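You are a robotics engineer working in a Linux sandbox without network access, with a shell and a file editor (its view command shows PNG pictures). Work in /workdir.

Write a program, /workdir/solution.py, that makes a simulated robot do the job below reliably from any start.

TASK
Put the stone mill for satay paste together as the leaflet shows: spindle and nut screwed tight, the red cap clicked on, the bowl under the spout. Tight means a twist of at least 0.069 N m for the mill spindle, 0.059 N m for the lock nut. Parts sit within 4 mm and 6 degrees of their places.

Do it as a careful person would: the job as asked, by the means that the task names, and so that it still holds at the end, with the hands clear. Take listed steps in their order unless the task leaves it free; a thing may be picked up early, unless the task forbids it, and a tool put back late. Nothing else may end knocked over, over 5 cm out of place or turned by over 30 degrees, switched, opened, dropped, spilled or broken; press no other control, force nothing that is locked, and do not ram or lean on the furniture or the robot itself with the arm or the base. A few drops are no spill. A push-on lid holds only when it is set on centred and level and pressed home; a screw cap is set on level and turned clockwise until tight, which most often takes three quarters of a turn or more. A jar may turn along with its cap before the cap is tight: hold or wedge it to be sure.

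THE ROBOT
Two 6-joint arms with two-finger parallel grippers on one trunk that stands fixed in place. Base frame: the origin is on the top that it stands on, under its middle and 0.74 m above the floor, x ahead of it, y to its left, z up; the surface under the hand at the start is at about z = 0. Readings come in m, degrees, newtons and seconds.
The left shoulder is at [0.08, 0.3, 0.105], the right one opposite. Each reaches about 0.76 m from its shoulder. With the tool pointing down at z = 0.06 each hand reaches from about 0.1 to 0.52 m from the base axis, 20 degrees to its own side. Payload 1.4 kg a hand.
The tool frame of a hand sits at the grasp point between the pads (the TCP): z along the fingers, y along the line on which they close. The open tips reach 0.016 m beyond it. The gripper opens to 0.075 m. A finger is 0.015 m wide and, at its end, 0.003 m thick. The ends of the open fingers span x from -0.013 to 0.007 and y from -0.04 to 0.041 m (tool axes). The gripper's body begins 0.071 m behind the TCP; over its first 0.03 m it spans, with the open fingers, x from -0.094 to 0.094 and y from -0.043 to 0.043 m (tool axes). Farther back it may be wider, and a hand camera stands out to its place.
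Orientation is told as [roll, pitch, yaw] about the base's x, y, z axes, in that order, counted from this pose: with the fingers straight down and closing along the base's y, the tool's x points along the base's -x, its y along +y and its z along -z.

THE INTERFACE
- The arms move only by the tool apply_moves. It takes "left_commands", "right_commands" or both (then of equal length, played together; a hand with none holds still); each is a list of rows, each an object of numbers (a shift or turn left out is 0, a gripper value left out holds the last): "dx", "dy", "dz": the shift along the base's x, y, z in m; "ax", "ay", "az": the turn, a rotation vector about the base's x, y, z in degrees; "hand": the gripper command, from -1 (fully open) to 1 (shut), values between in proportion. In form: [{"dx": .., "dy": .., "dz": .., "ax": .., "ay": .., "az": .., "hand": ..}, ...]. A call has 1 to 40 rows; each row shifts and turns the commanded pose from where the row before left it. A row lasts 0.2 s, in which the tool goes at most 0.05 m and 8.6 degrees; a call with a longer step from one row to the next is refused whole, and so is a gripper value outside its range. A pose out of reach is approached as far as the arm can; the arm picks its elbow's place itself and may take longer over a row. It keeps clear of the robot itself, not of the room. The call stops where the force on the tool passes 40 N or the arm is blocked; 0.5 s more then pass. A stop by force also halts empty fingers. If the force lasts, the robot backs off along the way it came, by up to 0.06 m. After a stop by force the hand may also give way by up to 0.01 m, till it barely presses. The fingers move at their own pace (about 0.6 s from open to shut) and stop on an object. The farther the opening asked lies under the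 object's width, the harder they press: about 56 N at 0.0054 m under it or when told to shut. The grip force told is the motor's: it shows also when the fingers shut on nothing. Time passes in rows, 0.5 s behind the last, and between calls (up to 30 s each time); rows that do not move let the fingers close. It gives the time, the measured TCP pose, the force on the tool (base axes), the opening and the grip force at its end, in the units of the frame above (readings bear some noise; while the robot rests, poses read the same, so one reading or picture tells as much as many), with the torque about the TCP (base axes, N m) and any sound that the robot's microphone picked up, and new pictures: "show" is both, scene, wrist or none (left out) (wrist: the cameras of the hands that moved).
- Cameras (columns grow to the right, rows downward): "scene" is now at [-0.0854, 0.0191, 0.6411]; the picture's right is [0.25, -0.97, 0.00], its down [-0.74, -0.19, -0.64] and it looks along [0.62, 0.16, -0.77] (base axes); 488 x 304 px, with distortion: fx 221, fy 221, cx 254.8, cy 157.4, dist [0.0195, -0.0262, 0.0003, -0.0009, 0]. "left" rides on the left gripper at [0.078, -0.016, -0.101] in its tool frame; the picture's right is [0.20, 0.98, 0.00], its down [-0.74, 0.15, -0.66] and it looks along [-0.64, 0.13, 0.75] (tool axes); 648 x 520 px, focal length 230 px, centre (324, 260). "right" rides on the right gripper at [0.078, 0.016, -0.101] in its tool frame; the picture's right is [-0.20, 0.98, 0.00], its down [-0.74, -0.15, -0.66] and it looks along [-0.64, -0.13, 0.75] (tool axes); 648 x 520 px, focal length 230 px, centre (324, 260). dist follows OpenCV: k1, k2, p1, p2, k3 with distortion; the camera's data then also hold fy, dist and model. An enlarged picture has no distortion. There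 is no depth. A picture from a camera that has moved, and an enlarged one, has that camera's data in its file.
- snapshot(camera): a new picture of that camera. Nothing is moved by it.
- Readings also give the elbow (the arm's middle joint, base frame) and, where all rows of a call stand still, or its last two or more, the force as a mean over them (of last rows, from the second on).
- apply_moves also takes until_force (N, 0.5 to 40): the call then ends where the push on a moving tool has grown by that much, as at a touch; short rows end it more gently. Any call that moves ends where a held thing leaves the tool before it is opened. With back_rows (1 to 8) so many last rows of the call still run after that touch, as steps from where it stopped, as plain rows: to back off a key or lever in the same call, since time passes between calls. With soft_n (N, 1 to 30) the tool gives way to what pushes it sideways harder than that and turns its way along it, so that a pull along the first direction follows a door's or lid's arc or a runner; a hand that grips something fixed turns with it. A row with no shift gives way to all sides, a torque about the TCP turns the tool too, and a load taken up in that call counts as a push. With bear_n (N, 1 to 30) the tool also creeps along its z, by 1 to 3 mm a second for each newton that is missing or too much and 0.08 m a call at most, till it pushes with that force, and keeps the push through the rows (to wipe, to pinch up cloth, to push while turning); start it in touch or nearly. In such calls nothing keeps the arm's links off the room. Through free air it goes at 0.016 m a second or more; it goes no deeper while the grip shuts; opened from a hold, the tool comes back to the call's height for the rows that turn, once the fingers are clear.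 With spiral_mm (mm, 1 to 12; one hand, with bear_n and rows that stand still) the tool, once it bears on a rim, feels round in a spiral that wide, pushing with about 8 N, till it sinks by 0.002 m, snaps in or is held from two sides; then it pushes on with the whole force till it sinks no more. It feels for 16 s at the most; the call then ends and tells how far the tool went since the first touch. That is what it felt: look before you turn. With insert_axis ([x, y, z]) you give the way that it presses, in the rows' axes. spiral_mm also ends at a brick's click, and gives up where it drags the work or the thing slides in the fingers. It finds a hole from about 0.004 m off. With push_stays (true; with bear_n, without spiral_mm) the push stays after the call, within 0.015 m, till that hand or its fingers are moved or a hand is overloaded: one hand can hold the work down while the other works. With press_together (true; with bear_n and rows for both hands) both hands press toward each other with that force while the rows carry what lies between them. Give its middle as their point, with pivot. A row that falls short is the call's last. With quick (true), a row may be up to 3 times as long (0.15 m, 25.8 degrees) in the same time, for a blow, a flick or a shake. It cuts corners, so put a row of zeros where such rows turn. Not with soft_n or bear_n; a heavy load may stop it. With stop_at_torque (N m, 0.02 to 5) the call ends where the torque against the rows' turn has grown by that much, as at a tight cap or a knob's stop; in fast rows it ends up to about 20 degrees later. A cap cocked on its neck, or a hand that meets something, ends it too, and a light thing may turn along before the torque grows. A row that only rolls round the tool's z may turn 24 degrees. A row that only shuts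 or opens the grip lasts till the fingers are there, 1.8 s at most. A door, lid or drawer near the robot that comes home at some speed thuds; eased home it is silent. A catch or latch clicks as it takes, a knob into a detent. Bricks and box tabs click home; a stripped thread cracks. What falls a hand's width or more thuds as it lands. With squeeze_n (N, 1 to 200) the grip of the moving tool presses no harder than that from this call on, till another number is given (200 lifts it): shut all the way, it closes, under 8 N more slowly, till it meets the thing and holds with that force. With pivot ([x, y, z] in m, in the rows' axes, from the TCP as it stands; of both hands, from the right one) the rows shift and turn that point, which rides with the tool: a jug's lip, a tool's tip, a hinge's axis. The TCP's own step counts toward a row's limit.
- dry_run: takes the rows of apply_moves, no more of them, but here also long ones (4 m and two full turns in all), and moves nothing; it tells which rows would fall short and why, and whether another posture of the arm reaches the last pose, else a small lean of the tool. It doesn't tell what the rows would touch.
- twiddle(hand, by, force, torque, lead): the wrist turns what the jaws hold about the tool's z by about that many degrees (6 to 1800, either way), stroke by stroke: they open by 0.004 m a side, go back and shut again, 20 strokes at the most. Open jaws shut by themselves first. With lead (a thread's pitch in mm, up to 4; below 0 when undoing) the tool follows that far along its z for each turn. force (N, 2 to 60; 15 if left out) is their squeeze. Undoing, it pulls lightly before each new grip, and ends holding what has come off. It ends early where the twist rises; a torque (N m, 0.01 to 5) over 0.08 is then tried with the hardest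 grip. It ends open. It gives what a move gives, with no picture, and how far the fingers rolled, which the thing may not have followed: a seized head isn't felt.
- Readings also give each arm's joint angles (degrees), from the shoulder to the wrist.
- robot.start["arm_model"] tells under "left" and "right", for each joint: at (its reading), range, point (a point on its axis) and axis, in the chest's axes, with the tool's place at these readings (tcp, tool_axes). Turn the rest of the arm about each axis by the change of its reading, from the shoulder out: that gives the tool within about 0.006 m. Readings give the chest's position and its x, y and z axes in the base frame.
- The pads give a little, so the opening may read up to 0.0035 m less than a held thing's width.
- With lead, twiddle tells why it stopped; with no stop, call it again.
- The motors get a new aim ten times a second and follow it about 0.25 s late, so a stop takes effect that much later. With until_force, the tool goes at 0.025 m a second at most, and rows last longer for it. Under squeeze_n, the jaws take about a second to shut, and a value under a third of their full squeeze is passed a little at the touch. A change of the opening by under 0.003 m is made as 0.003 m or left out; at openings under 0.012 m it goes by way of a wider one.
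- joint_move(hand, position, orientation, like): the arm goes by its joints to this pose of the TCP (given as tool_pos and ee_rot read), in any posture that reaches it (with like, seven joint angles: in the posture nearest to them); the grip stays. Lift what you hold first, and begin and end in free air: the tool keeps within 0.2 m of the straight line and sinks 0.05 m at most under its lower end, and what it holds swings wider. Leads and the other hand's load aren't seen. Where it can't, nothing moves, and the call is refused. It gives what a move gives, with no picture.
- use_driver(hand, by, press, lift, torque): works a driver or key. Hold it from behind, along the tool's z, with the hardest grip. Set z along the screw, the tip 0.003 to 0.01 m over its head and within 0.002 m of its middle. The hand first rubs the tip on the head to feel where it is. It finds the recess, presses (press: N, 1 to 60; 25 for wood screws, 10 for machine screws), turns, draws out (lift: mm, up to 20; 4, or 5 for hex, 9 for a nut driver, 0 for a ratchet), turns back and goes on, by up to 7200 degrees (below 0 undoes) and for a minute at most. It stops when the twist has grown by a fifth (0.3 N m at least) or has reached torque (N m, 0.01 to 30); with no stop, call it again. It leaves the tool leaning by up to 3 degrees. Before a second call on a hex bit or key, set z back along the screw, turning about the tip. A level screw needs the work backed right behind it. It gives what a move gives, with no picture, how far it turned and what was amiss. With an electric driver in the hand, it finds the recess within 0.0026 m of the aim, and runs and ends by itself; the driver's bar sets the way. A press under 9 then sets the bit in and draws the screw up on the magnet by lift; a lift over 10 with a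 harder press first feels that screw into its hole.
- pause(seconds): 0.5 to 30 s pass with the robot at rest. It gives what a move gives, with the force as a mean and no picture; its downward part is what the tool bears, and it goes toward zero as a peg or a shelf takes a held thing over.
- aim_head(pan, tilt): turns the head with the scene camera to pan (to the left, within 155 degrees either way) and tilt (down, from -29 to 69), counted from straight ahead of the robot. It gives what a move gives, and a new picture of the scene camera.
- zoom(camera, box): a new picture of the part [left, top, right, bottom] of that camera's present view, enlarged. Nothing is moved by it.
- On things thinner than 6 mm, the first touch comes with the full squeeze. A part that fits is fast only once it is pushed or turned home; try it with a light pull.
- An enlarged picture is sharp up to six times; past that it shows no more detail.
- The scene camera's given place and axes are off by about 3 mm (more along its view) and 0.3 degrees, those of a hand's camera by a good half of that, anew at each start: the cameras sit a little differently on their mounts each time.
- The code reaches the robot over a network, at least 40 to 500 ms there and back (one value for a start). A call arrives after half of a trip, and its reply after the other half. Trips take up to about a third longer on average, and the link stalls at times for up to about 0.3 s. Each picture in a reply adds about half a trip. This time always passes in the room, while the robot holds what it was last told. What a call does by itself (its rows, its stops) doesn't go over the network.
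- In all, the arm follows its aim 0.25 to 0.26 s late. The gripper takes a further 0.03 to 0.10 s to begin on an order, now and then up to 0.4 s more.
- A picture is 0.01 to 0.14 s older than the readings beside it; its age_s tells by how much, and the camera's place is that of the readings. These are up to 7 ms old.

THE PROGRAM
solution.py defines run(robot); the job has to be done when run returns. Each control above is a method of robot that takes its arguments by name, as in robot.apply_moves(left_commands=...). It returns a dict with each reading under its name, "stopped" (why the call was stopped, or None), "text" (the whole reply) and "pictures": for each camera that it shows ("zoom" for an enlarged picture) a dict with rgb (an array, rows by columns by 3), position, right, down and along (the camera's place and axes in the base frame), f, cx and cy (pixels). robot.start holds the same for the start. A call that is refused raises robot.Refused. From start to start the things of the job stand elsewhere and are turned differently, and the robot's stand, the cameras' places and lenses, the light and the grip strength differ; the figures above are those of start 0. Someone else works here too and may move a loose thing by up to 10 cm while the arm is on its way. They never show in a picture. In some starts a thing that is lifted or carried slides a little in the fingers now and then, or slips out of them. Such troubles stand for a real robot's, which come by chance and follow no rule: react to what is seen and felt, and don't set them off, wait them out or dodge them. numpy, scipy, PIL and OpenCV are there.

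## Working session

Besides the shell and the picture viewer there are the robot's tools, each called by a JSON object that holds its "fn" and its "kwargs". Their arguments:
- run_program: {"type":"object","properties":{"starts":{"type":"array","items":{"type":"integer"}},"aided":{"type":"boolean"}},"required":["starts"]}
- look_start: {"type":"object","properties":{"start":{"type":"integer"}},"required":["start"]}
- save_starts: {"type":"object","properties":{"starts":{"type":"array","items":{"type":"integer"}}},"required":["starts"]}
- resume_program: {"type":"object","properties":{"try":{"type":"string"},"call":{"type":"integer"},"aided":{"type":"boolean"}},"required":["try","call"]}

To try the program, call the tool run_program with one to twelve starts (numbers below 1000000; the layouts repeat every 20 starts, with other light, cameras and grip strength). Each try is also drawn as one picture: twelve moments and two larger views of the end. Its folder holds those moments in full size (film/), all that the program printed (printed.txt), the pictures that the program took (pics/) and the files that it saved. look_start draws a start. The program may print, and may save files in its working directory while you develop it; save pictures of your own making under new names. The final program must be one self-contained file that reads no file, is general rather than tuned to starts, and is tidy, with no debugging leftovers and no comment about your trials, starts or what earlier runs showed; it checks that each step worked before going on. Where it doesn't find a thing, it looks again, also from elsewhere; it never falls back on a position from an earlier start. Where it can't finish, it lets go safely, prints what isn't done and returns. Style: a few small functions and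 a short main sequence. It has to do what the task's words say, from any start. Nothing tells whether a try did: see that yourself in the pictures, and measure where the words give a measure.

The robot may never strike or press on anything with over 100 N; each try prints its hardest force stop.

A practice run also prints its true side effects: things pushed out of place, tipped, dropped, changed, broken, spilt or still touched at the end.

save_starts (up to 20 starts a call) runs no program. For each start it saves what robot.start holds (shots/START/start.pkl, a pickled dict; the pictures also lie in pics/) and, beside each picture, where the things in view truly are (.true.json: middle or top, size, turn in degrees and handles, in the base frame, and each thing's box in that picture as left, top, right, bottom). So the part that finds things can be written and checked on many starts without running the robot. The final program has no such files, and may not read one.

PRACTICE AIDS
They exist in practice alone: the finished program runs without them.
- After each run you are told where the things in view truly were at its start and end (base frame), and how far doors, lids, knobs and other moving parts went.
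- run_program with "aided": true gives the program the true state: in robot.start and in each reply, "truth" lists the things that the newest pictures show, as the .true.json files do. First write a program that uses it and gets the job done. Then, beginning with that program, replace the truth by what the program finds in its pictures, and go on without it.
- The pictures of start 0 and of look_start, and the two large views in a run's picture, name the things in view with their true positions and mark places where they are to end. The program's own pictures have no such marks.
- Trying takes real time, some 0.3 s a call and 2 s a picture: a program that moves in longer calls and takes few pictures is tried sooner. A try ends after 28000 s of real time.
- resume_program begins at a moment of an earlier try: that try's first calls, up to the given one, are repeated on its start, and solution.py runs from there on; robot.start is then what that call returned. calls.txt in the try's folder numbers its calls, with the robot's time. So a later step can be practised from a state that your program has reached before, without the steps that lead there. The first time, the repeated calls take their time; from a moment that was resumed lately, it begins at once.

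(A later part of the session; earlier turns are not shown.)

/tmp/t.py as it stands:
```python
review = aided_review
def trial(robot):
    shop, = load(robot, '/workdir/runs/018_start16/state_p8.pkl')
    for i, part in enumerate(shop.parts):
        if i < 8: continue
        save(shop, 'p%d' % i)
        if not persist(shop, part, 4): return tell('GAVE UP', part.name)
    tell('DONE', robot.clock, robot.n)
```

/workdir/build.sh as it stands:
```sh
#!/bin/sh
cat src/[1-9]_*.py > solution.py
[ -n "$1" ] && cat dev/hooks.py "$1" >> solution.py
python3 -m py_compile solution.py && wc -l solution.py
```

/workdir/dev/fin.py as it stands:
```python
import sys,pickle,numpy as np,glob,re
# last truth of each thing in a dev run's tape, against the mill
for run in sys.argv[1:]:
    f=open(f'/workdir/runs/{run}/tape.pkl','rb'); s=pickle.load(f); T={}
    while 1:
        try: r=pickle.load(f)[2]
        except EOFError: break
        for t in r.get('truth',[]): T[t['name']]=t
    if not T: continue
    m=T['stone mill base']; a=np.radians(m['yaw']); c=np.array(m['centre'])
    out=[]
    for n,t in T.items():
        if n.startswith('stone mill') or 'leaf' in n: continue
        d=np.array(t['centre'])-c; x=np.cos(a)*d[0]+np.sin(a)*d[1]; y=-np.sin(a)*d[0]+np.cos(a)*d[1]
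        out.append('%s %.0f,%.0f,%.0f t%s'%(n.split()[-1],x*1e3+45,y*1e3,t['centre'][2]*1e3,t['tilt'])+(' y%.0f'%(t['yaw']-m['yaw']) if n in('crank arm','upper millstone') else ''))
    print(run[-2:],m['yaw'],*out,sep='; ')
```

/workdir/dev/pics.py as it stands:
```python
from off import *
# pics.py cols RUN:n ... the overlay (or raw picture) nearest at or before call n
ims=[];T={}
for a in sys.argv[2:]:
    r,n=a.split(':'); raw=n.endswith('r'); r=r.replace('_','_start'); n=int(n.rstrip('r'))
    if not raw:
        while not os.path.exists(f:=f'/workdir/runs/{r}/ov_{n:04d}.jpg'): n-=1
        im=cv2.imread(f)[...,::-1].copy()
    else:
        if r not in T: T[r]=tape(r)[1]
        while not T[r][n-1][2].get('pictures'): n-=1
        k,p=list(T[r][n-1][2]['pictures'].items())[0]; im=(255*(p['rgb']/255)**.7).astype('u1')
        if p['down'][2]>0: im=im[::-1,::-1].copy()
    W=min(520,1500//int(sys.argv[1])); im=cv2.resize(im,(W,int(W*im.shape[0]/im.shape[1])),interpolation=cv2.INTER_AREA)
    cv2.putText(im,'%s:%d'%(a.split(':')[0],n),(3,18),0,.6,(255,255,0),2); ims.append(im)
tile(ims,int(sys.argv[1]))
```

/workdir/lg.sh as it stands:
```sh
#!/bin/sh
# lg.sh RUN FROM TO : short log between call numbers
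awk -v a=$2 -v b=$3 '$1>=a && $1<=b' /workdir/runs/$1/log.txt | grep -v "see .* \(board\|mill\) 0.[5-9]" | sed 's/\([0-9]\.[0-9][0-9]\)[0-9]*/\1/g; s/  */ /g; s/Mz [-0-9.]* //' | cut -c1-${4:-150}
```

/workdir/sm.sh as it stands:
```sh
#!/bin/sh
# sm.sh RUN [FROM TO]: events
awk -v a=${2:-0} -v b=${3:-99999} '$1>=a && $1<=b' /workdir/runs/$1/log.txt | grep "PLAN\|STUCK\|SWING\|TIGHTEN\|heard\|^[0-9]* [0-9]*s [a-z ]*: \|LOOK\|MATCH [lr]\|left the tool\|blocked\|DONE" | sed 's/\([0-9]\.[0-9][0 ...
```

{"fn": "run_program", "kwargs": {"starts": [65,62,73,75,77,64,30,31,32,34,36,39], "aided": true}}

```text
start 65: the program ran to its end; ended at 1653 s after 1003 calls; force stops 0; side effects: none; picture: runs/024_start65/film.png
truly, at the start (base frame, m): brass bearing ring middle [0.274, 0.185, 0.019], turned -90.0 degrees; upper millstone middle [0.399, 0.256, 0.034], turned -64.0 degrees; crank arm middle [0.17, -0.192, 0.039], turned 119.0 degrees; drive peg middle [0.506, 0.338, 0.036], turned -88.0 degrees; white washer middle [0.274, 0.12, 0.018], turned -90.0 degrees; crank grip middle [0.491, -0.372, 0.033], turned 180.0 degrees; small blue bowl middle [0.361, -0.386, 0.025], turned -112.0 degrees; mill spindle middle [0.474, 0.345, 0.055], turned -90.0 degrees; lock nut middle [0.227, 0.187, 0.016], turned 63.0 degrees; grip cap middle [0.235, -0.076, 0.016], turned 38.0 degrees; stone mill base middle [0.414, -0.02, 0.054], turned -90.0 degrees; stone mill board middle [0.374, -0.015, 0.014], turned -90.0 degrees; stone mill leaflet middle [0.669, -0.015, 0.133], turned -90.0 degrees
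truly, at the end (base frame, m): upper millstone middle [0.414, 0.026, 0.124], turned -89.0 degrees; crank arm middle [0.417, -0.023, 0.18], turned -87.0 degrees; drive peg middle [0.416, -0.012, 0.146], turned -172.0 degrees; white washer middle [0.415, 0.022, 0.167], turned 134.0 degrees; crank grip middle [0.491, -0.372, 0.033], turned 180.0 degrees; feed hopper middle [0.528, 0.425, 0.03], turned -146.0 degrees; small blue bowl middle [0.361, -0.386, 0.025], turned -112.0 degrees; mill spindle middle [0.414, 0.025, 0.135], turned 157.0 degrees; lock nut middle [0.414, 0.025, 0.176], turned 83.0 degrees; grip cap middle [0.235, -0.076, 0.016], turned 38.0 degrees
lock nut: it is not tight
lock nut: it is not tight
lock nut: it is not tight
lock nut: it is not tight
lock nut: it is not tight
Not done: lock nut, crank grip, red cap, feed hopper, bowl
END 1652.5 1003 cpu 340

start 62: the program ran to its end; ended at 2692 s after 1441 calls; force stops 0; side effects: none; picture: runs/024_start62/film.png
truly, at the start (base frame, m): brass bearing ring middle [0.224, 0.135, 0.019], turned -90.0 degrees; upper millstone middle [0.293, 0.315, 0.034], turned 164.0 degrees; crank arm middle [0.253, -0.319, 0.046], turned 91.0 degrees; drive peg middle [0.435, 0.379, 0.027], turned -134.0 degrees; white washer middle [0.224, 0.07, 0.018], turned -90.0 degrees; crank grip middle [0.49, -0.229, 0.033], turned 50.0 degrees; feed hopper middle [0.186, 0.237, 0.039], turned 47.0 degrees; small blue bowl middle [0.436, -0.303, 0.025], turned 93.0 degrees; mill spindle middle [0.424, 0.295, 0.055], turned -90.0 degrees; lock nut middle [0.263, 0.194, 0.016], turned 88.0 degrees; grip cap middle [0.203, -0.135, 0.016], turned -34.0 degrees; stone mill base middle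 [0.364, -0.07, 0.054], turned -90.0 degrees; stone mill board middle [0.324, -0.065, 0.014], turned -90.0 degrees; stone mill leaflet middle [0.619, -0.071, 0.133], turned -90.0 degrees
truly, at the end (base frame, m): upper millstone middle [0.364, -0.025, 0.124], turned -92.0 degrees; crank arm middle [0.363, -0.071, 0.182], turned -91.0 degrees; drive peg middle [0.364, -0.063, 0.146], turned 118.0 degrees; white washer middle [0.365, -0.026, 0.163], turned 96.0 degrees; crank grip middle [0.363, -0.116, 0.182], turned 80.0 degrees; feed hopper middle [0.365, 0.011, 0.15], turned -27.0 degrees; small blue bowl middle [0.364, -0.147, 0.039], turned 123.0 degrees; mill spindle middle [0.364, -0.026, 0.135], turned -134.0 degrees; lock nut middle [0.364, -0.026, 0.172], turned 88.0 degrees; grip cap middle [0.363, -0.117, 0.214], turned -110.0 degrees
red cap: it does not go in
bowl: it does not sit in its place
The mill is put together.
END 2687.8 1441 cpu 238

start 73: the program ran to its end; ended at 2259 s after 1241 calls; force stops 0; side effects: none; picture: runs/024_start73/film.png
truly, at the start (base frame, m): brass bearing ring middle [0.274, 0.185, 0.019], turned -90.0 degrees; upper millstone middle [0.498, 0.421, 0.03], turned 89.0 degrees; crank arm middle [0.28, -0.149, 0.044], turned 77.0 degrees; drive peg middle [0.397, 0.43, 0.027], turned 172.0 degrees; white washer middle [0.274, 0.12, 0.018], turned -90.0 degrees; crank grip middle [0.384, -0.344, 0.033], turned -95.0 degrees; feed hopper middle [0.339, 0.262, 0.039], turned 80.0 degrees; small blue bowl middle [0.46, -0.387, 0.025], turned 175.0 degrees; mill spindle middle [0.474, 0.345, 0.055], turned -90.0 degrees; lock nut middle [0.123, 0.051, 0.007], turned 177.0 degrees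; grip cap middle [0.159, -0.019, 0.007], turned 14.0 degrees; stone mill base middle [0.414, -0.02, 0.054], turned -90.0 degrees; stone mill board middle [0.374, -0.015, 0.014], turned -90.0 degrees; stone mill leaflet middle [0.661, -0.005, 0.133], turned -89.0 degrees
truly, at the end (base frame, m): upper millstone middle [0.414, 0.025, 0.124], turned -90.0 degrees; crank arm middle [0.414, -0.021, 0.182], turned -90.0 degrees; drive peg middle [0.414, -0.012, 0.146], turned 71.0 degrees; white washer middle [0.415, 0.024, 0.163], turned 102.0 degrees; crank grip middle [0.415, -0.065, 0.182], turned -46.0 degrees; feed hopper middle [0.415, 0.062, 0.15], turned 30.0 degrees; small blue bowl middle [0.415, -0.096, 0.039], turned -143.0 degrees; mill spindle middle [0.414, 0.025, 0.135], turned -136.0 degrees; lock nut middle [0.414, 0.025, 0.172], turned -146.0 degrees; grip cap middle [0.414, -0.067, 0.214], turned -43.0 degrees
bowl: it does not sit in its place
The mill is put together.
END 2256.2 1241 cpu 193

start 75: the program ran to its end; ended at 1895 s after 1219 calls; force stops 0; side effects: none; picture: runs/024_start75/film.png
truly, at the start (base frame, m): brass bearing ring middle [0.224, 0.135, 0.019], turned -90.0 degrees; upper millstone middle [0.224, 0.282, 0.034], turned 73.0 degrees; crank arm middle [0.197, -0.003, 0.044], turned -23.0 degrees; drive peg middle [0.3, 0.14, 0.036], turned 38.0 degrees; white washer middle [0.224, 0.07, 0.018], turned -90.0 degrees; crank grip middle [0.482, -0.106, 0.033], turned 89.0 degrees; feed hopper middle [0.34, 0.19, 0.039], turned 134.0 degrees; small blue bowl middle [0.308, -0.32, 0.025], turned -80.0 degrees; mill spindle middle [0.424, 0.295, 0.055], turned -90.0 degrees; lock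 nut middle [0.134, 0.182, 0.013], turned 94.0 degrees; grip cap middle [0.087, -0.112, 0.007], turned -37.0 degrees; stone mill base middle [0.364, -0.07, 0.054], turned -90.0 degrees; stone mill board middle [0.324, -0.065, 0.014], turned -90.0 degrees; stone mill leaflet middle [0.611, 0.049, 0.133], turned -91.0 degrees
truly, at the end (base frame, m): upper millstone middle [0.364, -0.025, 0.124], turned -89.0 degrees; crank arm middle [0.363, -0.071, 0.182], turned -91.0 degrees; drive peg middle [0.364, -0.062, 0.147], turned 14.0 degrees; white washer middle [0.364, -0.026, 0.163], turned 149.0 degrees; crank grip middle [0.363, -0.116, 0.182], turned 70.0 degrees; feed hopper middle [0.364, 0.012, 0.15], turned 97.0 degrees; small blue bowl middle [0.364, -0.148, 0.039], turned -51.0 degrees; mill spindle middle [0.364, -0.025, 0.135], turned -137.0 degrees; lock nut middle [0.364, -0.025, 0.172], turned -66.0 degrees; grip cap middle [0.362, -0.117, 0.214], turned -153.0 degrees
upper stone: the arm met something
bowl: it does not sit in its place
The mill is put together.
END 1893.6 1219 cpu 342

start 77: the program ran to its end; ended at 789 s after 408 calls; force stops 0; side effects: none; picture: runs/024_start77/film.png
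truly, at the start (base frame, m): brass bearing ring middle [0.274, 0.185, 0.019], turned -90.0 degrees; upper millstone middle [0.353, 0.334, 0.034], turned 47.0 degrees; crank arm middle [0.244, -0.205, 0.046], turned 60.0 degrees; drive peg middle [0.45, 0.183, 0.036], turned -160.0 degrees; white washer middle [0.274, 0.12, 0.018], turned -90.0 degrees; crank grip middle [0.562, -0.024, 0.025], turned -79.0 degrees; feed hopper middle [0.374, 0.192, 0.039], turned 89.0 degrees; small blue bowl middle [0.51, -0.274, 0.025], turned 144.0 degrees; mill spindle middle [0.474, 0.345, 0.055], turned -90.0 degrees; lock nut middle [0.322, 0.208, 0.016], turned 119.0 degrees; grip cap middle [0.209, -0.062, 0.016], turned 62.0 degrees; stone mill base middle [0.414, -0.02, 0.054], turned -90.0 degrees; stone mill board middle [0.374, -0.015, 0.014], turned -90.0 degrees; stone mill leaflet middle [0.669, -0.015, 0.133], turned -90.0 degrees
truly, at the end (base frame, m): upper millstone middle [0.414, 0.025, 0.124], turned -90.0 degrees; crank arm middle [0.529, -0.039, 0.02], turned -121.0 degrees; drive peg middle [0.45, 0.183, 0.036], turned -160.0 degrees; white washer middle [0.274, 0.12, 0.018], turned -90.0 degrees; crank grip middle [0.562, -0.024, 0.025], turned -79.0 degrees; feed hopper middle [0.374, 0.192, 0.039], turned 89.0 degrees; small blue bowl middle [0.51, -0.274, 0.025], turned 144.0 degrees; mill spindle middle [0.413, 0.025, 0.135], turned -126.0 degrees; lock nut middle [0.322, 0.208, 0.016], turned 119.0 degrees; grip cap middle [0.209, -0.062, 0.016], turned 62.0 degrees; stone mill base middle [0.413, -0.02, 0.054], turned -90.0 degrees; stone mill board middle [0.374, -0.015, 0.014], turned -90.0 degrees; stone mill leaflet middle [0.669,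 -0.015, 0.133], turned -90.0 degrees
crank arm: it does not show in the fingers
crank arm: it lies badly in the fingers
crank arm: it lies badly in the fingers
crank arm: it lies badly in the fingers
crank arm: it lies badly in the fingers
Not done: crank arm, drive peg, white washer, lock nut, crank grip, red cap, feed hopper, bowl
END 788.9 408 cpu 97

start 64: the program ran to its end; ended at 2709 s after 1770 calls; force stops 0; side effects: none; picture: runs/024_start64/film.png
truly, at the start (base frame, m): brass bearing ring middle [0.274, 0.185, 0.019], turned -90.0 degrees; upper millstone middle [0.3, 0.302, 0.034], turned 140.0 degrees; crank arm middle [0.212, -0.199, 0.044], turned -136.0 degrees; drive peg middle [0.343, 0.398, 0.012], turned 72.0 degrees; white washer middle [0.274, 0.12, 0.018], turned -90.0 degrees; crank grip middle [0.404, -0.24, 0.033], turned 14.0 degrees; feed hopper middle [0.405, 0.252, 0.039], turned -156.0 degrees; small blue bowl middle [0.45, -0.323, 0.025], turned -108.0 degrees; mill spindle middle [0.474, 0.345, 0.055], turned -90.0 degrees; lock nut middle [0.279, -0.041, 0.016], turned 23.0 degrees; grip cap middle [0.158, -0.014, 0.009], turned 86.0 degrees; stone mill base middle [0.414, -0.02, 0.054], turned -90.0 degrees; stone mill leaflet middle [0.663, -0.122, 0.133], turned -88.0 degrees; stone mill board middle [0.374, -0.015, 0.014], turned -90.0 degrees
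truly, at the end (base frame, m): upper millstone middle [0.414, 0.026, 0.124], turned -92.0 degrees; crank arm middle [0.414, -0.021, 0.182], turned -89.0 degrees; drive peg middle [0.413, -0.012, 0.146], turned -166.0 degrees; white washer middle [0.413, 0.024, 0.163], turned 111.0 degrees; crank grip middle [0.415, -0.066, 0.182], turned 51.0 degrees; feed hopper middle [0.416, 0.063, 0.15], turned 153.0 degrees; small blue bowl middle [0.415, -0.097, 0.039], turned -44.0 degrees; mill spindle middle [0.414, 0.025, 0.135], turned -139.0 degrees; lock nut middle [0.414, 0.025, 0.172], turned 60.0 degrees; grip cap middle [0.415, -0.067, 0.214], turned 96.0 degrees
lock nut: it does not lie as it did
red cap: it does not go in
The mill is put together.
END 2706.4 1770 cpu 281

start 30: the program ran to its end; ended at 2134 s after 1144 calls; force stops 0; side effects: none; picture: runs/024_start30/film.png
truly, at the start (base frame, m): brass bearing ring middle [0.274, 0.185, 0.019], turned -90.0 degrees; upper millstone middle [0.305, 0.345, 0.034], turned 22.0 degrees; crank arm middle [0.226, -0.275, 0.044], turned -175.0 degrees; drive peg middle [0.441, 0.284, 0.036], turned -109.0 degrees; white washer middle [0.274, 0.12, 0.018], turned -90.0 degrees; crank grip middle [0.539, -0.238, 0.033], turned 127.0 degrees; small blue bowl middle [0.447, -0.374, 0.025], turned -112.0 degrees; mill spindle middle [0.474, 0.345, 0.055], turned -90.0 degrees; lock nut middle [0.311, -0.212, 0.016], turned 45.0 degrees; grip cap middle [0.236, -0.155, 0.016], turned 130.0 degrees; stone mill base middle [0.414, -0.02, 0.054], turned -90.0 degrees; stone mill board middle [0.374, -0.015, 0.014], turned -90.0 degrees; stone mill leaflet middle [0.669, -0.015, 0.133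], turned -90.0 degrees
truly, at the end (base frame, m): upper millstone middle [0.414, 0.024, 0.124], turned -90.0 degrees; crank arm middle [0.413, -0.021, 0.182], turned -90.0 degrees; drive peg middle [0.414, -0.013, 0.146], turned 172.0 degrees; white washer middle [0.415, 0.024, 0.163], turned 141.0 degrees; crank grip middle [0.413, -0.066, 0.182], turned 157.0 degrees; feed hopper middle [0.415, 0.061, 0.15], turned 177.0 degrees; small blue bowl middle [0.413, -0.099, 0.039], turned -74.0 degrees; mill spindle middle [0.414, 0.024, 0.135], turned -141.0 degrees; lock nut middle [0.414, 0.024, 0.172], turned 47.0 degrees; grip cap middle [0.413, -0.067, 0.214], turned 153.0 degrees
bowl: it does not sit in its place
The mill is put together.
END 2131.0 1144 cpu 186

start 31: the program ran to its end; ended at 1989 s after 1142 calls; force stops 0; side effects: none; picture: runs/024_start31/film.png
truly, at the start (base frame, m): brass bearing ring middle [0.274, 0.185, 0.019], turned -90.0 degrees; upper millstone middle [0.332, 0.347, 0.034], turned -65.0 degrees; crank arm middle [0.233, -0.285, 0.048], turned 126.0 degrees; drive peg middle [0.523, 0.337, 0.036], turned 172.0 degrees; white washer middle [0.274, 0.12, 0.018], turned -90.0 degrees; crank grip middle [0.353, -0.263, 0.033], turned -179.0 degrees; feed hopper middle [0.225, 0.253, 0.039], turned 171.0 degrees; small blue bowl middle [0.42, -0.217, 0.025], turned -92.0 degrees; mill spindle middle [0.474, 0.345, 0.055], turned -90.0 degrees; lock nut middle [0.285, 0.018, 0.016], turned 21.0 degrees; grip cap middle [0.27, -0.153, 0.016], turned -35.0 degrees; stone mill base middle [0.414, -0.02, 0.054], turned -90.0 degrees; stone mill board middle [0.374, -0.015, 0.014], turned -90.0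 degrees; stone mill leaflet middle [0.662, 0.032, 0.133], turned -91.0 degrees
truly, at the end (base frame, m): upper millstone middle [0.414, 0.025, 0.124], turned -92.0 degrees; crank arm middle [0.413, -0.021, 0.182], turned -91.0 degrees; drive peg middle [0.413, -0.012, 0.146], turned 66.0 degrees; white washer middle [0.414, 0.024, 0.163], turned 86.0 degrees; crank grip middle [0.413, -0.065, 0.182], turned -137.0 degrees; feed hopper middle [0.416, 0.063, 0.15], turned 87.0 degrees; small blue bowl middle [0.415, -0.098, 0.039], turned -83.0 degrees; mill spindle middle [0.414, 0.025, 0.135], turned -135.0 degrees; lock nut middle [0.414, 0.025, 0.172], turned 5.0 degrees; grip cap middle [0.412, -0.067, 0.214], turned -74.0 degrees
bowl: it does not sit in its place
bowl: it does not lie as it did
The mill is put together.
END 1986.3 1142 cpu 209

start 32: the program ran to its end; ended at 2164 s after 1567 calls; force stops 0; side effects: none; picture: runs/024_start32/film.png
truly, at the start (base frame, m): brass bearing ring middle [0.274, 0.235, 0.019], turned -90.0 degrees; upper millstone middle [0.407, 0.292, 0.034], turned 86.0 degrees; crank arm middle [0.317, -0.204, 0.044], turned 137.0 degrees; drive peg middle [0.463, 0.191, 0.036], turned -110.0 degrees; white washer middle [0.274, 0.17, 0.018], turned -90.0 degrees; crank grip middle [0.538, -0.23, 0.033], turned -24.0 degrees; feed hopper middle [0.431, 0.478, 0.03], turned -41.0 degrees; small blue bowl middle [0.516, -0.161, 0.025], turned 113.0 degrees; lock nut middle [0.145, 0.149, 0.007], turned 54.0 degrees; grip cap middle [0.217, 0.034, 0.016], turned -125.0 degrees; stone mill base middle [0.414, 0.03, 0.054], turned -90.0 degrees; stone mill board middle [0.374, 0.035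, 0.014], turned -90.0 degrees; stone mill leaflet middle [0.669, 0.035, 0.133], turned -90.0 degrees
truly, at the end (base frame, m): upper millstone middle [0.413, 0.075, 0.124], turned -90.0 degrees; crank arm middle [0.414, 0.028, 0.182], turned -89.0 degrees; drive peg middle [0.414, 0.037, 0.146], turned -165.0 degrees; white washer middle [0.414, 0.074, 0.163], turned 7.0 degrees; crank grip middle [0.415, -0.017, 0.182], turned 14.0 degrees; feed hopper middle [0.414, 0.112, 0.15], turned -121.0 degrees; small blue bowl middle [0.415, -0.048, 0.039], turned 93.0 degrees; mill spindle middle [0.414, 0.075, 0.135], turned -133.0 degrees; lock nut middle [0.414, 0.075, 0.172], turned -2.0 degrees; grip cap middle [0.415, -0.018, 0.214], turned -106.0 degrees
bowl: it does not show in the fingers
bowl: it is not where it was left
bowl: it does not sit in its place
The mill is put together.
END 2163.0 1567 cpu 349

start 34: the program ran to its end; ended at 1913 s after 1446 calls; force stops 0; side effects: none; picture: runs/024_start34/film.png
truly, at the start (base frame, m): brass bearing ring middle [0.274, 0.135, 0.019], turned -90.0 degrees; upper millstone middle [0.346, 0.342, 0.034], turned 134.0 degrees; crank arm middle [0.261, -0.286, 0.049], turned 11.0 degrees; drive peg middle [0.506, 0.291, 0.036], turned -142.0 degrees; white washer middle [0.274, 0.07, 0.018], turned -90.0 degrees; crank grip middle [0.51, -0.269, 0.033], turned -169.0 degrees; feed hopper middle [0.391, 0.129, 0.039], turned 135.0 degrees; small blue bowl middle [0.386, -0.372, 0.025], turned 17.0 degrees; mill spindle middle [0.474, 0.295, 0.055], turned -90.0 degrees; lock nut middle [0.243, 0.188, 0.016], turned -49.0 degrees; grip cap middle [0.218, -0.138, 0.016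], turned 147.0 degrees; stone mill base middle [0.414, -0.07, 0.054], turned -90.0 degrees; stone mill board middle [0.374, -0.065, 0.014], turned -90.0 degrees; stone mill leaflet middle [0.664, -0.004, 0.133], turned -89.0 degrees
truly, at the end (base frame, m): upper millstone middle [0.413, -0.023, 0.124], turned -90.0 degrees; crank arm middle [0.412, -0.073, 0.18], turned -91.0 degrees; drive peg middle [0.412, -0.061, 0.146], turned 149.0 degrees; crank grip middle [0.411, -0.117, 0.175], turned -104.0 degrees; feed hopper middle [0.414, 0.014, 0.15], turned 98.0 degrees; small blue bowl middle [0.413, -0.145, 0.039], turned 95.0 degrees; mill spindle middle [0.413, -0.024, 0.135], turned -131.0 degrees; lock nut middle [0.413, -0.024, 0.172], turned -79.0 degrees; grip cap middle [0.411, -0.122, 0.207], turned 124.0 degrees
bowl: it does not sit in its place
bowl: it does not sit in its place
The mill is put together.
END 1912.3 1446 cpu 231

start 36: the program ran to its end; ended at 1951 s after 1289 calls; force stops 0; side effects: none; picture: runs/024_start36/film.png
truly, at the start (base frame, m): brass bearing ring middle [0.274, 0.185, 0.019], turned -90.0 degrees; upper millstone middle [0.31, 0.374, 0.034], turned -178.0 degrees; crank arm middle [0.275, -0.257, 0.051], turned 81.0 degrees; white washer middle [0.274, 0.12, 0.018], turned -90.0 degrees; crank grip middle [0.471, -0.268, 0.033], turned 106.0 degrees; feed hopper middle [0.379, 0.176, 0.039], turned -144.0 degrees; small blue bowl middle [0.388, -0.279, 0.025], turned 81.0 degrees; mill spindle middle [0.474, 0.345, 0.055], turned -90.0 degrees; lock nut middle [0.324, 0.215, 0.016], turned 83.0 degrees; grip cap middle [0.232, -0.154, 0.016], turned -104.0 degrees; stone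 mill base middle [0.414, -0.02, 0.054], turned -90.0 degrees; stone mill board middle [0.374, -0.015, 0.014], turned -90.0 degrees; stone mill leaflet middle [0.661, -0.069, 0.133], turned -91.0 degrees
truly, at the end (base frame, m): upper millstone middle [0.414, 0.026, 0.124], turned -92.0 degrees; crank arm middle [0.413, -0.02, 0.182], turned -91.0 degrees; drive peg middle [0.413, -0.011, 0.146], turned 114.0 degrees; white washer middle [0.413, 0.025, 0.163], turned 69.0 degrees; crank grip middle [0.412, -0.065, 0.182], turned 148.0 degrees; feed hopper middle [0.415, 0.063, 0.15], turned 172.0 degrees; small blue bowl middle [0.414, -0.096, 0.039], turned 140.0 degrees; mill spindle middle [0.414, 0.025, 0.135], turned -140.0 degrees; lock nut middle [0.414, 0.025, 0.172], turned 87.0 degrees; grip cap middle [0.412, -0.066, 0.214], turned -133.0 degrees
bowl: it does not sit in its place
bowl: it does not sit in its place
The mill is put together.
END 1949.3 1289 cpu 217

start 39: the program ran to its end; ended at 665 s after 410 calls; force stops 0; side effects: none; picture: runs/024_start39/film.png
truly, at the start (base frame, m): brass bearing ring middle [0.274, 0.285, 0.019], turned -90.0 degrees; upper millstone middle [0.234, 0.385, 0.034], turned 38.0 degrees; crank arm middle [0.167, -0.188, 0.035], turned -100.0 degrees; drive peg middle [0.542, 0.379, 0.036], turned 104.0 degrees; white washer middle [0.274, 0.22, 0.018], turned -90.0 degrees; crank grip middle [0.463, -0.144, 0.033], turned -72.0 degrees; feed hopper middle [0.456, 0.526, 0.03], turned 57.0 degrees; small blue bowl middle [0.498, -0.249, 0.025], turned -127.0 degrees; mill spindle middle [0.474, 0.445, 0.055], turned -90.0 degrees; lock nut middle [0.288, -0.111, 0.016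], turned 42.0 degrees; grip cap middle [0.251, -0.013, 0.016], turned -151.0 degrees; fire extinguisher middle [-0.199, 0.609, 0.02], turned 0.0 degrees; stone mill base middle [0.414, 0.08, 0.054], turned -90.0 degrees; stone mill board middle [0.374, 0.085, 0.014], turned -90.0 degrees; stone mill leaflet middle [0.665, 0.041, 0.133], turned -92.0 degrees
truly, at the end (base frame, m): upper millstone middle [0.415, 0.125, 0.124], turned -90.0 degrees; crank arm middle [0.177, -0.192, 0.039], turned -106.0 degrees; drive peg middle [0.542, 0.379, 0.036], turned 104.0 degrees; white washer middle [0.274, 0.22, 0.018], turned -90.0 degrees; crank grip middle [0.463, -0.144, 0.033], turned -72.0 degrees; feed hopper middle [0.456, 0.526, 0.03], turned 57.0 degrees; small blue bowl middle [0.498, -0.249, 0.025], turned -127.0 degrees; mill spindle middle [0.414, 0.125, 0.135], turned -139.0 degrees; lock nut middle [0.288, -0.111, 0.016], turned 42.0 degrees; grip cap middle [0.251, -0.013, 0.016], turned -151.0 degrees; stone mill board middle [0.374, 0.085, 0.014], turned -90.0 degrees; stone mill base middle [0.414, 0.08, 0.054], turned -90.0 degrees
crank arm: it lies badly in the fingers
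crank arm: it lies badly in the fingers
crank arm: it lies badly in the fingers
crank arm: it lies badly in the fingers
crank arm: it lies badly in the fingers
Not done: crank arm, drive peg, white washer, lock nut, crank grip, red cap, feed hopper, bowl
END 664.8 410 cpu 100
```

```bash
cd /workdir && export OMP_NUM_THREADS=1 OPENBLAS_NUM_THREADS=1 && python3 dev/fin.py 024_start{65,34} && ./sm.sh 024_start65 && ./sm.sh 024_start34 && grep "TRUTH" runs/024_start34/log.txt | grep "washer\|nut" | cut -c1-130
```

```text
65; -90.0; ring 0,1,102 t0; millstone -1,0,124 t0 y1; arm 48,3,180 t8 y3; peg 37,2,146 t3; washer 3,1,167 t0; grip 397,77,33 t0; bowl 411,-53,25 t0; spindle 0,0,135 t0; nut 0,0,176 t0; cap 101,-179,16 t0; hopper -400,114,30 t0; extinguisher -484,-613,20 t0
34; -90.0; ring -0,0,102 t0; millstone -1,0,124 t0 y0; arm 49,-1,180 t8 y-1; peg 37,-1,146 t3; washer -560,-394,2 t0; grip 93,-2,175 t8; hopper -38,1,150 t0; bowl 121,-0,39 t0; spindle -0,0,135 t0; nut -0,0,172 t0; cap 98,-2,207 t8
41 LOOK spindle left 10 10 0.60 15;42 MATCH left spindle 0.82 32;46 PLAN spindle left cost 0.0 lean 53 ;96 STUCK spindle 26.39;133 TIGHTEN left 19 lean 30;265 LOOK brass ring left 9 9 0.80 14;266 MATCH left brass ring 0.89 29;270 PLAN brass ring right cost 2.2 lean 45 ;332 LOOK upper stone left 9 9 0.82 82;333 MATCH left upper stone 0.85 95;337 PLAN upper stone left cost 1.1 lean 38 ;407 LOOK crank arm right 12 12 0.74 63;408 MATCH right crank arm 0.76 79;412 PLAN crank arm left cost 0.7 lean 53 ;473 LOOK drive peg left 9 9 0.74 20;474 MATCH left drive peg 0.77 25;478 PLAN drive peg left cost 1.1 lean 52 ;562 LOOK white washer right 10 10 0.87 16;563 MATCH right white washer 0.95 33;567 PLAN white washer left cost 1.2 lean 38 ;624 LOOK lock nut left 12 12 0.68 16;625 MATCH left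 lock nut 0.81 23;629 PLAN lock nut right cost 1.5 lean 37 ;689 TIGHTEN left 18 lean 70;785 lock nut: it is not tight;803 LOOK lock nut left 102 341 0.33 -1;806 LOOK lock nut right 100 239 0.38 1;807 MATCH right lock nut 0.35 -0;810 LOOK lock nut right 35 139 0.37 1;811 MATCH right lock nut 0.75 16;813 TIGHTEN left 18 lean 64;845 lock nut: it is not tight;863 LOOK lock nut left 108 340 0.21 -6;866 LOOK lock nut right 94 232 0.19 -6;869 LOOK lock nut left 33 138 0.63 8;870 MATCH left lock nut 0.81 21;872 TIGHTEN left 19 lean 61;899 lock nut: it is not tight;917 LOOK lock nut left 11 13 0.67 7;918 MATCH left lock nut 0.72 12;920 TIGHTEN left 18 lean 65;946 lock nut: it is not tight;964 LOOK lock nut left 12 13 0.76 8;965 MATCH left lock nut 0.86 19;967 TIGHTEN left 18 lean 65;1001 lock nut: it is not tight;
41 LOOK spindle left 9 9 0.62 16;42 MATCH left spindle 0.67 23;46 PLAN spindle left cost 0.0 lean 45 ;102 TIGHTEN left 19 lean 70;250 LOOK brass ring left 10 10 0.81 18;251 MATCH left brass ring 0.92 35;255 PLAN brass ring right cost 2.1 lean 52 ;304 STUCK brass ring 64.77;348 LOOK upper stone left 9 9 0.75 81;349 MATCH left upper stone 0.73 78;353 PLAN upper stone left cost 5.1 lean 45 ;419 SWING upper stone right 69.40 0.0;447 LOOK crank arm right 9 9 0.71 52;448 MATCH right crank arm 0.77 64;452 PLAN crank arm right cost 0.8 lean 37 ;512 LOOK drive peg left 9 9 0.73 21;513 MATCH left drive peg 0.75 22;517 PLAN drive peg left cost 1.3 lean 52 ;556 STUCK drive peg 12.56;587 STUCK drive peg 12.44;614 STUCK drive peg 12.64;680 LOOK white washer left 9 9 0.88 17;681 MATCH left white washer 0.82 26;685 PLAN white washer left cost 1.3 lean 52 ;740 heard: thud;747 LOOK lock nut left 12 12 0.73 22;748 MATCH left lock nut 0.81 26;752 PLAN lock nut right cost 1.2 lean 45 ;812 TIGHTEN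 left 17 lean 70;982 LOOK crank grip right 10 10 0.85 34;983 MATCH right crank grip 0.83 36;987 PLAN crank grip right cost 0.2 lean 38 ;1052 LOOK red cap left 9 9 0.68 13;1053 MATCH left red cap 0.68 14;1057 PLAN red cap right cost 1.9 lean 30 ;1097 STUCK red cap 6.66;1129 heard: snap;1138 LOOK feed hopper left 12 12 0.78 40;1139 MATCH left feed hopper 0.79 48;1143 PLAN feed hopper left cost 0.1 lean 45 ;1199 SWING crank arm right -1.60 0.0;1222 LOOK bowl right 12 12 0.62 44;1223 MATCH right bowl 0.76 64;1227 PLAN bowl right cost 0.9 lean 53 ;1279 SWING crank arm right -1.69 0.0;1301 bowl: it does not sit in its place;1319 LOOK bowl right 10 10 0.61 34;1320 MATCH right bowl 0.71 50;1324 PLAN bowl right cost 0.8 lean 45 ;1364 STUCK bowl 2.14;1400 SWING crank arm right -2.14 0.0;1422 bowl: it does not sit in its place;1440 LOOK bowl right 10 11 0.65 38;1441 MATCH right bowl 0.70 52;
683 916s TRUTH white washer [0.274, 0.07, 0.018] -90.0 0 belief [273.71  71.9   18.27] out -144.1 spin -111.5
724 958s TRUTH white washer [0.412, -0.025, 0.185] -149.0 1 belief [413.08 -22.51 184.51] out 22.2 spin -170.2
738 969s TRUTH white washer [0.414, -0.025, 0.163] -149.0 1 belief [413.55 -22.49 162.4 ] out 0.1 spin -170.1
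745 978s TRUTH white washer [0.019, 0.536, 0.002] 38.0 0 belief [413.51 -22.14 161.99] out -0.3 spin -170.1
750 991s TRUTH lock nut [0.243, 0.188, 0.016] -49.0 0 belief [242.3  189.52  15.98] out -155.9 spin 169.8
790 1033s TRUTH lock nut [0.413, -0.024, 0.19] -79.0 0 belief [413.5  -21.94 189.78] out 17.9 spin 140.1
801 1040s TRUTH lock nut [0.413, -0.024, 0.18] -79.0 0 belief [414.35 -21.97 179.48] out 7.6 spin 139.8
812 1060s TRUTH lock nut [0.413, -0.024, 0.179] -154.0 0 belief [413.7  -22.24 179.23] out 7.4 spin 79.9
866 1163s TRUTH lock nut [0.413, -0.024, 0.177] -27.0 0 belief [413.63 -22.27 177.  ] out 5.2 spin 79.9
898 1237s TRUTH lock nut [0.413, -0.024, 0.175] 93.0 0 belief [413.61 -22.28 175.02] out 3.2 spin 79.9
942 1327s TRUTH lock nut [0.413, -0.024, 0.173] -146.0 0 belief [413.56 -22.29 172.92] out 1.1 spin 79.9
980 1392s TRUTH lock nut [0.413, -0.024, 0.172] -79.0 0 belief [413.39 -22.08 171.97] out 0.1 spin 79.9
```

```bash
cd /workdir && export OMP_NUM_THREADS=1 OPENBLAS_NUM_THREADS=1 && ./lg.sh 024_start65 605 623 150 | cut -c1-150; echo; ./lg.sh 024_start34 724 746 150 | cut -c1-150; python3 dev/pics.py 3 024_65:616 024_65:620 024_65:622 024_34:737 024_34:743 024_34:745
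```

```text
605 928s mv l 2 [-0.93 0.61 -3.01] p [412.4 16.7 210.6] F [2.3, -1.5, 1.2] o 24.0 31.8 
605 928s feed 11.32 -1.11 [ 0.3 -0.25 0. 0.05 -0.05 0.14]
606 929s mv l 2 [ 0.07 0.36 -3.09] p [413.2 18.1 209.4] F [0.2, -1.2, 0.0] o 24.0 32.1 
606 929s feed 10.25 0.77 [-0.11 1.01 0. -0.26 -0.29 -0.08]
607 930s mv l 2 [-0.73 -1.06 -2.95] p [411.4 17. 204.3] F [6.6, -2.2, 3.7] o 24.0 32.0 
607 930s feed 5.18 -1.38 [-0.67 -0.91 0. -0.19 -0.07 -0.26]
608 931s mv l 2 [ 1.07 -0.04 -2.92] p [412.4 17. 203.4] F [2.3, 0.0, 0.8] o 24.0 31.9 
608 931s feed 4.18 0.64 [ 0.02 -0.07 0. -0.08 -0.1 0.09]
609 932s mv l 2 [ 0.07 -0.06 -3.03] p [412.6 17.7 203.3] F [1.2, -1.2, 2.5] o 24.0 32.2 
609 932s feed 3.93 3.57 [-0.14 0.54 0. -0.02 -0.52 0.17]
610 933s mv l 2 [-0.13 -0.76 -3.18] p [412.2 16.8 202.5] F [-5.5, 4.2, -3.9] o 24.0 32.0 
610 933s feed 3.20 5.95 [ 0.02 -0.23 0. 0.15 -0.15 -0.03]
611 934s mv l 2 [ 0.27 0.13 -3.11] p [412.2 17.1 203. ] F [4.5, -2.7, 4.3] o 24.0 32.8 
611 934s feed 3.66 9.55 [-0.08 -0.09 0. 0.08 -0.36 -0.05]
612 935s mv l 2 [ 0.27 -0.17 -3.14] p [412.5 17.4 202.4] F [-2.3, 1.6, 2.6] o 24.0 31.6 
612 935s feed 2.98 12.10 [ 0.03 0.32 0. 0.08 -0.61 -0. ]
615 935s see left f700 white washer 0.87 [-0.03 -0.02 0.03 -0.07 -0.22 0. ] 
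615 935s see left f700 spindle 0.62 [ 0.02 -0.03 -0.02 0.04 -0.02 -0.01] 
615 935s see scene f1084 spindle 0.00 [ 0. 0. 0. 0. -0. -0.] MISS
615 935s see scene f1084 white washer 0.00 [-0. 0. 0. -0. 0. -0.] MISS
615 935s TRUTH white washer [0.41, 0.02, 0.16] -141.0 1 belief [413.4 27.25 166.84] out 4.3 spin 40.1
616 937s mv l 1 [-0.42 1.5 12.12] p [413.5 18.8 203.7] F [3.0, -1.3, 2.0] o 24.0 31.5 
617 938s mv l 1 [0. 0. 0.] p [412.9 18.9 203. ] F [1.2, -0.7, 1.0] o 37.8 0.0 
618 940s mv l 5 [-0.09 0.71 50.05] p [412. 20.2 254.2] F [-2.8, 1.7, -2.8] o 37.8 0.1 
620 940s see left f407 upper stone 0.68 [ 0.09 0.15 0.05 -0.05 0.04 0.57] 
620 940s see left f407 crank arm 0.67 [ 0.07 -0.12 0.09 -0.15 0.14 0.17] 
620 940s see left f407 white washer 0.84 [ 0.54 1.57 3.07 -2.39 -0.35 0.02] 
621 946s mv l 20 [-27.55 315.05 178.55] p [386.2 332.8 432.9] F [0.6, -0.8, -0.8] o 37.8 0.1 
622 946s see scene f1083 upper stone 0.79 [ 0.03 0.05 0.01 -0. 0. -0.19] 
622 946s see scene f1083 crank arm 0.82 [-0.18 0.05 0.07 0.03 0.15 0.14] 
622 946s see scene f1083 white washer 0.86 [-0.91 0.64 0.97 0.02 0.41 -0.03] 
622 946s TRUTH upper stone [0.41, 0.02, 0.12] -90.0 0 belief [412.27 26.3 123.52] out -0.5 spin 0.3
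622 946s TRUTH crank arm [0.41, -0.02, 0.18] -89.0 6 belief [414.23 -22.08 180.07] out 2.2 spin 1.7
622 946s TRUTH white washer [0.41, 0.02, 0.16] -141.0 3 belief [413.49 27.57 166.55] out 4.0 spin 40.1
622 946s SAVED p6 call 622
623 952s mv l 20 [-188.63 -104.53 -286.93] p [198. 228.5 146.1] F [-0.1, 0.1, 0.8] o 37.8 0.1 

724 958s mv l 1 [ 0.17 0.18 -1.76] p [417.4 -15.1 192.7] F [-0.6, -0.8, 0.1] o 23.5 37.0 
724 958s down [ 0.05 -0.44 0.52 0.3 -0.11 -0.04]
724 958s TRUTH white washer [0.41, -0.02, 0.18] -149.0 1 belief [413.08 -22.51 184.51] out 22.2 spin -170.2
725 959s mv l 2 [ 0.36 0.45 -3. ] p [417.6 -15. 188.2] F [2.3, -0.1, -0.2] o 23.5 36.8 
725 959s feed 17.64 -1.50 [-0.31 0.3 0. 0.4 0.01 0.05]
726 960s mv l 2 [ 0.13 0.31 -3.01] p [417.9 -15.2 184.8] F [2.1, -0.8, -0.1] o 23.5 36.6 
726 960s feed 14.23 -1.89 [-0.52 -0.04 0. 0.15 -0.08 -0.03]
727 961s mv l 2 [-0.18 0.48 -3.02] p [417.5 -15.6 181.7] F [5.9, -3.6, 3.3] o 23.5 36.9 
727 961s feed 11.13 -1.97 [-0.83 0.32 0. -0.28 -0.08 -0.17]
728 962s mv l 2 [ 0.2 0.86 -3.02] p [418.9 -13. 177.6] F [-5.5, 1.2, -2.8] o 23.5 36.5 
728 962s feed 7.02 -3.05 [ 1.56 -1.59 0. -0.16 -0.27 0.27]
729 963s mv l 2 [-1.22 -1.78 -3.03] p [417.4 -15.7 177. ] F [3.0, -2.0, 0.4] o 23.5 36.5 
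729 963s feed 6.45 -0.62 [-0.89 0.44 0. -0.15 0.02 -0.04]
730 964s mv l 2 [ 0.28 0.92 -3. ] p [418.9 -14.6 173.8] F [1.6, -0.7, 1.5] o 23.5 37.1 
730 964s feed 3.27 -0.83 [-0.04 -1.3 0. -0.22 0.02 0.14]
731 965s mv l 2 [-1.23 -0.21 -2.98] p [418.3 -14.8 171.5] F [2.8, -1.5, 2.8] o 23.5 37.1 
731 965s feed 0.98 -0.15 [-0.13 -0.66 0. -0.15 0.12 0.06]
732 966s mv l 2 [-0.65 -0.03 -3.97] p [418.4 -15.5 170.6] F [1.5, 0.4, 2.5] o 23.5 37.1 
732 966s feed 0.14 2.91 [-0.87 -0.63 0. -0.21 0.42 0.03]
733 967s mv l 2 [-0.75 0.66 -3.91] p [418.3 -15.5 170.4] F [1.6, 0.1, 3.1] o 23.5 36.7 
733 967s feed -0.00 6.62 [-0.89 -0.52 0. -0.33 0.72 -0.12]
734 968s mv l 2 [-0.65 0.66 -3.86] p [417.6 -15.9 169.9] F [1.7, 0.7, 3.8] o 23.5 37.0 
734 968s feed -0.53 9.97 [-1.15 0.22 -0. -0.46 0.62 -0.36]
735 969s mv l 2 [ 0.05 1.06 -2.89] p [417.6 -15.8 169.7] F [0.9, -0.1, 2.7] o 23.5 37.4 
735 969s feed -0.71 12.66 [-1.06 0.21 -0. -0.33 0.62 -0.02]
738 969s see left f700 white washer 0.80 [-0. 0.03 -0. 0.04 1.14 -0. ] 
738 969s see left f700 spindle 0.53 [ 0.03 0.07 -0.12 -0.05 -0. 0.01] 
738 969s see scene f1083 spindle 0.00 [-0. 0. 0. 0. -0. -0.] MISS
738 969s see scene f1083 white washer 0.00 [ 0. 0. 0. -0. -0. -0.] MISS
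738 969s TRUTH white washer [0.41, -0.02, 0.16] -149.0 1 belief [413.55 -22.49 162.4 ] out 0.1 spin -170.1
739 970s mv l 1 [ 3.47 -3.84 13.04] p [418.4 -15.1 170.4] F [-5.2, 1.5, -2.3] o 23.5 36.7 
740 971s mv l 1 [0. 0. 0.] p [418.5 -16.3 170.6] F [1.7, -0.3, 0.4] o 36.5 0.1 heard: thud
741 973s mv l 5 [ 0.19 0.4 49.99] p [418.5 -14.4 219.9] F [-4.1, 2.0, -3.2] o 36.5 0.0 
743 973s see left f441 upper stone 0.66 [-0.33 -0.27 0.12 0.06 0.01 0.54] 
743 973s see left f441 crank arm 0.73 [-0.15 -0.25 0. 1.31 0.05 -1. ] 
743 973s see left f441 white washer 0.49 [-0.02 -0.02 -0.35 -0.95 -1.07 0. ] 
744 978s mv l 20 [ -9.67 345.65 169.93] p [410.6 328. 389.3] F [1.1, 0.2, 0.5] o 36.5 0.1 
745 978s see scene f1084 upper stone 0.79 [ 0.09 0.04 0. 0. 0. -0.12] 
745 978s see scene f1084 crank arm 0.84 [ 0.02 -0. 0.15 0.14 0.34 0.28] 
745 978s see scene f1084 white washer 0.33 [ 0. 0. 0. -0. 0. 0.] MISS
745 978s TRUTH upper stone [0.41, -0.02, 0.12] -89.0 0 belief [414.06 -22.5 123.42] out -0.4 spin 0.9
745 978s TRUTH crank arm [0.41, -0.07, 0.18] -88.0 7 belief [415.47 -70.4 179.94] out 3.0 spin 2.2
745 978s TRUTH white washer [0.01, 0.53, 0.00] 38.0 0 belief [413.51 -22.14 161.99] out -0.3 spin -170.1
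745 978s SAVED p6 call 745
746 983s mv l 20 [-168.23 -93.12 -268.69] p [242.7 237.4 121.4] F [1.8, 1.4, 0.9] o 36.5 0.0 
```

View /tmp/a.png

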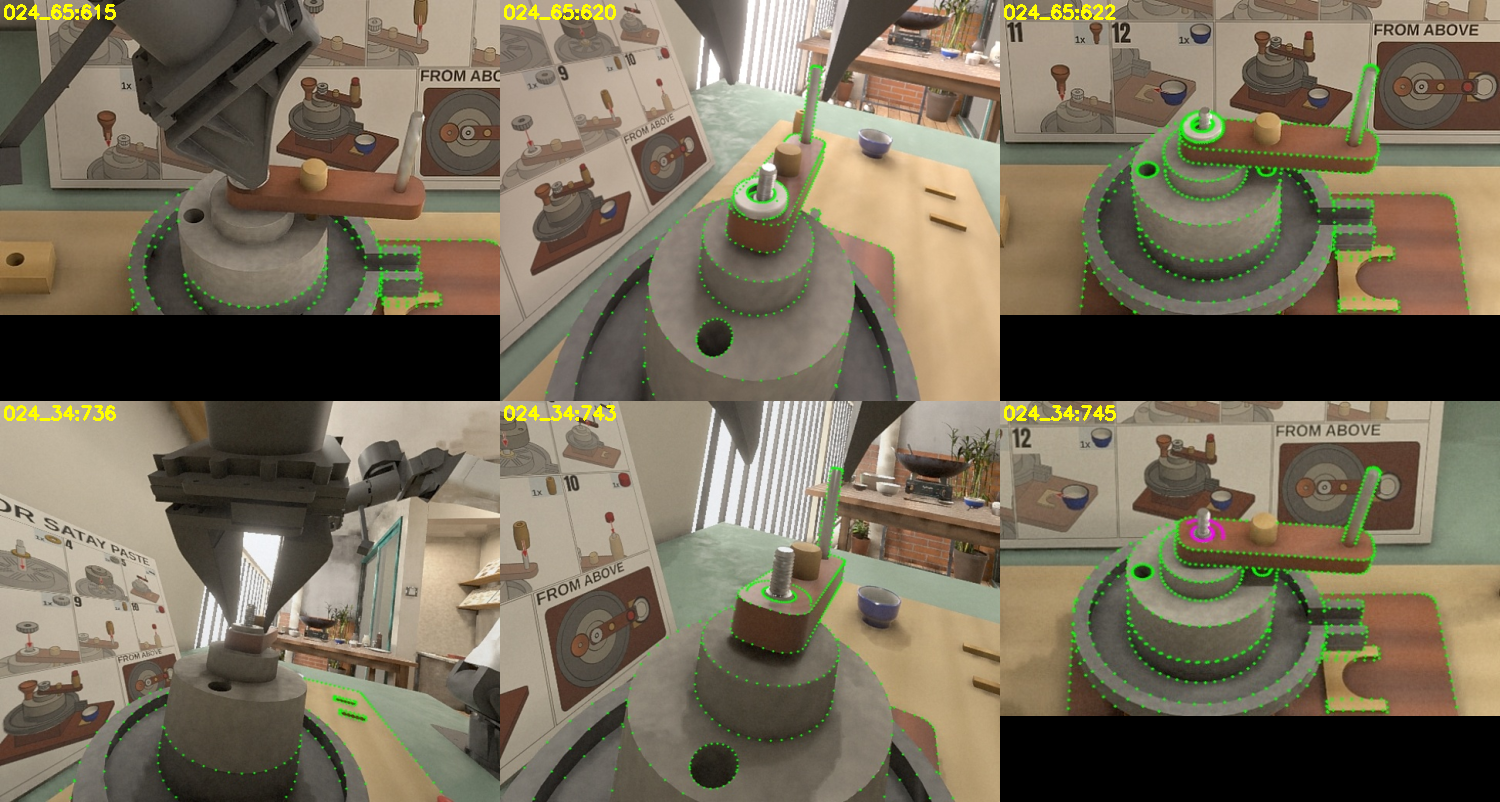

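```bash
cd /workdir && cat from.sh dev/t4.py; sed -n 736,742p runs/024_start34/calls.txt | cut -c1-250; cat > /tmp/probe.py <<'E'
import numpy as np
def run(robot):
    def show(tag, r=None):
        z = robot.zoom(camera='left', box=[230, 170, 420, 320])
        t = {x['name']: x for x in z.get('truth', [])}
        s = robot.snapshot(camera='scene'); t.update({x['name']: x for x in s.get('truth', [])})
        print(tag, r and (r['left_tool_pos'], r['left_contact_force'], r['left_opening'], r['left_gripper_force'], r.get('heard')), [(n[:7], t[n]['centre'], t[n]['tilt']) for n in ('white washer', 'crank arm') if n in t])
    show('start')
    for h in (0.42, 0.34, 0.26, 0.1):
        show('open', robot.apply_moves(left_commands=[{'hand': h}]))
E
cp /tmp/probe.py solution.py
```

```text
#!/bin/sh
# from.sh RUN PART : build a trial that goes on from a saved part
sed "s/RUN/$1/; s/FROM/$2/g" dev/t4.py > /tmp/t.py && ./build.sh /tmp/t.py && grep "SAVED p$2 " runs/$1/log.txt
_install = install
def install(shop, part):
    if not part.fitted() and not hasattr(part, 'saved'): part.saved = 1; save(shop, 'p%d' % shop.parts.index(part))
    _install(shop, part)
def trial(robot):
    shop, = load(robot, '/workdir/runs/RUN/state_pFROM.pkl')
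    for step in [(install, p) for p in shop.parts[FROM:]] + [(recheck, p) for p in (shop.peg, *shop.parts[-2:])]:
        if not persist(shop, *step, tries=5): return tell('GAVE UP', step[1].name)
    tell('DONE', robot.clock, robot.n)
736 968.8 s snapshot
737 969.1 s zoom
738 969.2 s zoom
739 970.2 s apply_moves
740 971.1 s apply_moves
741 972.7 s apply_moves
742 972.8 s snapshot
```

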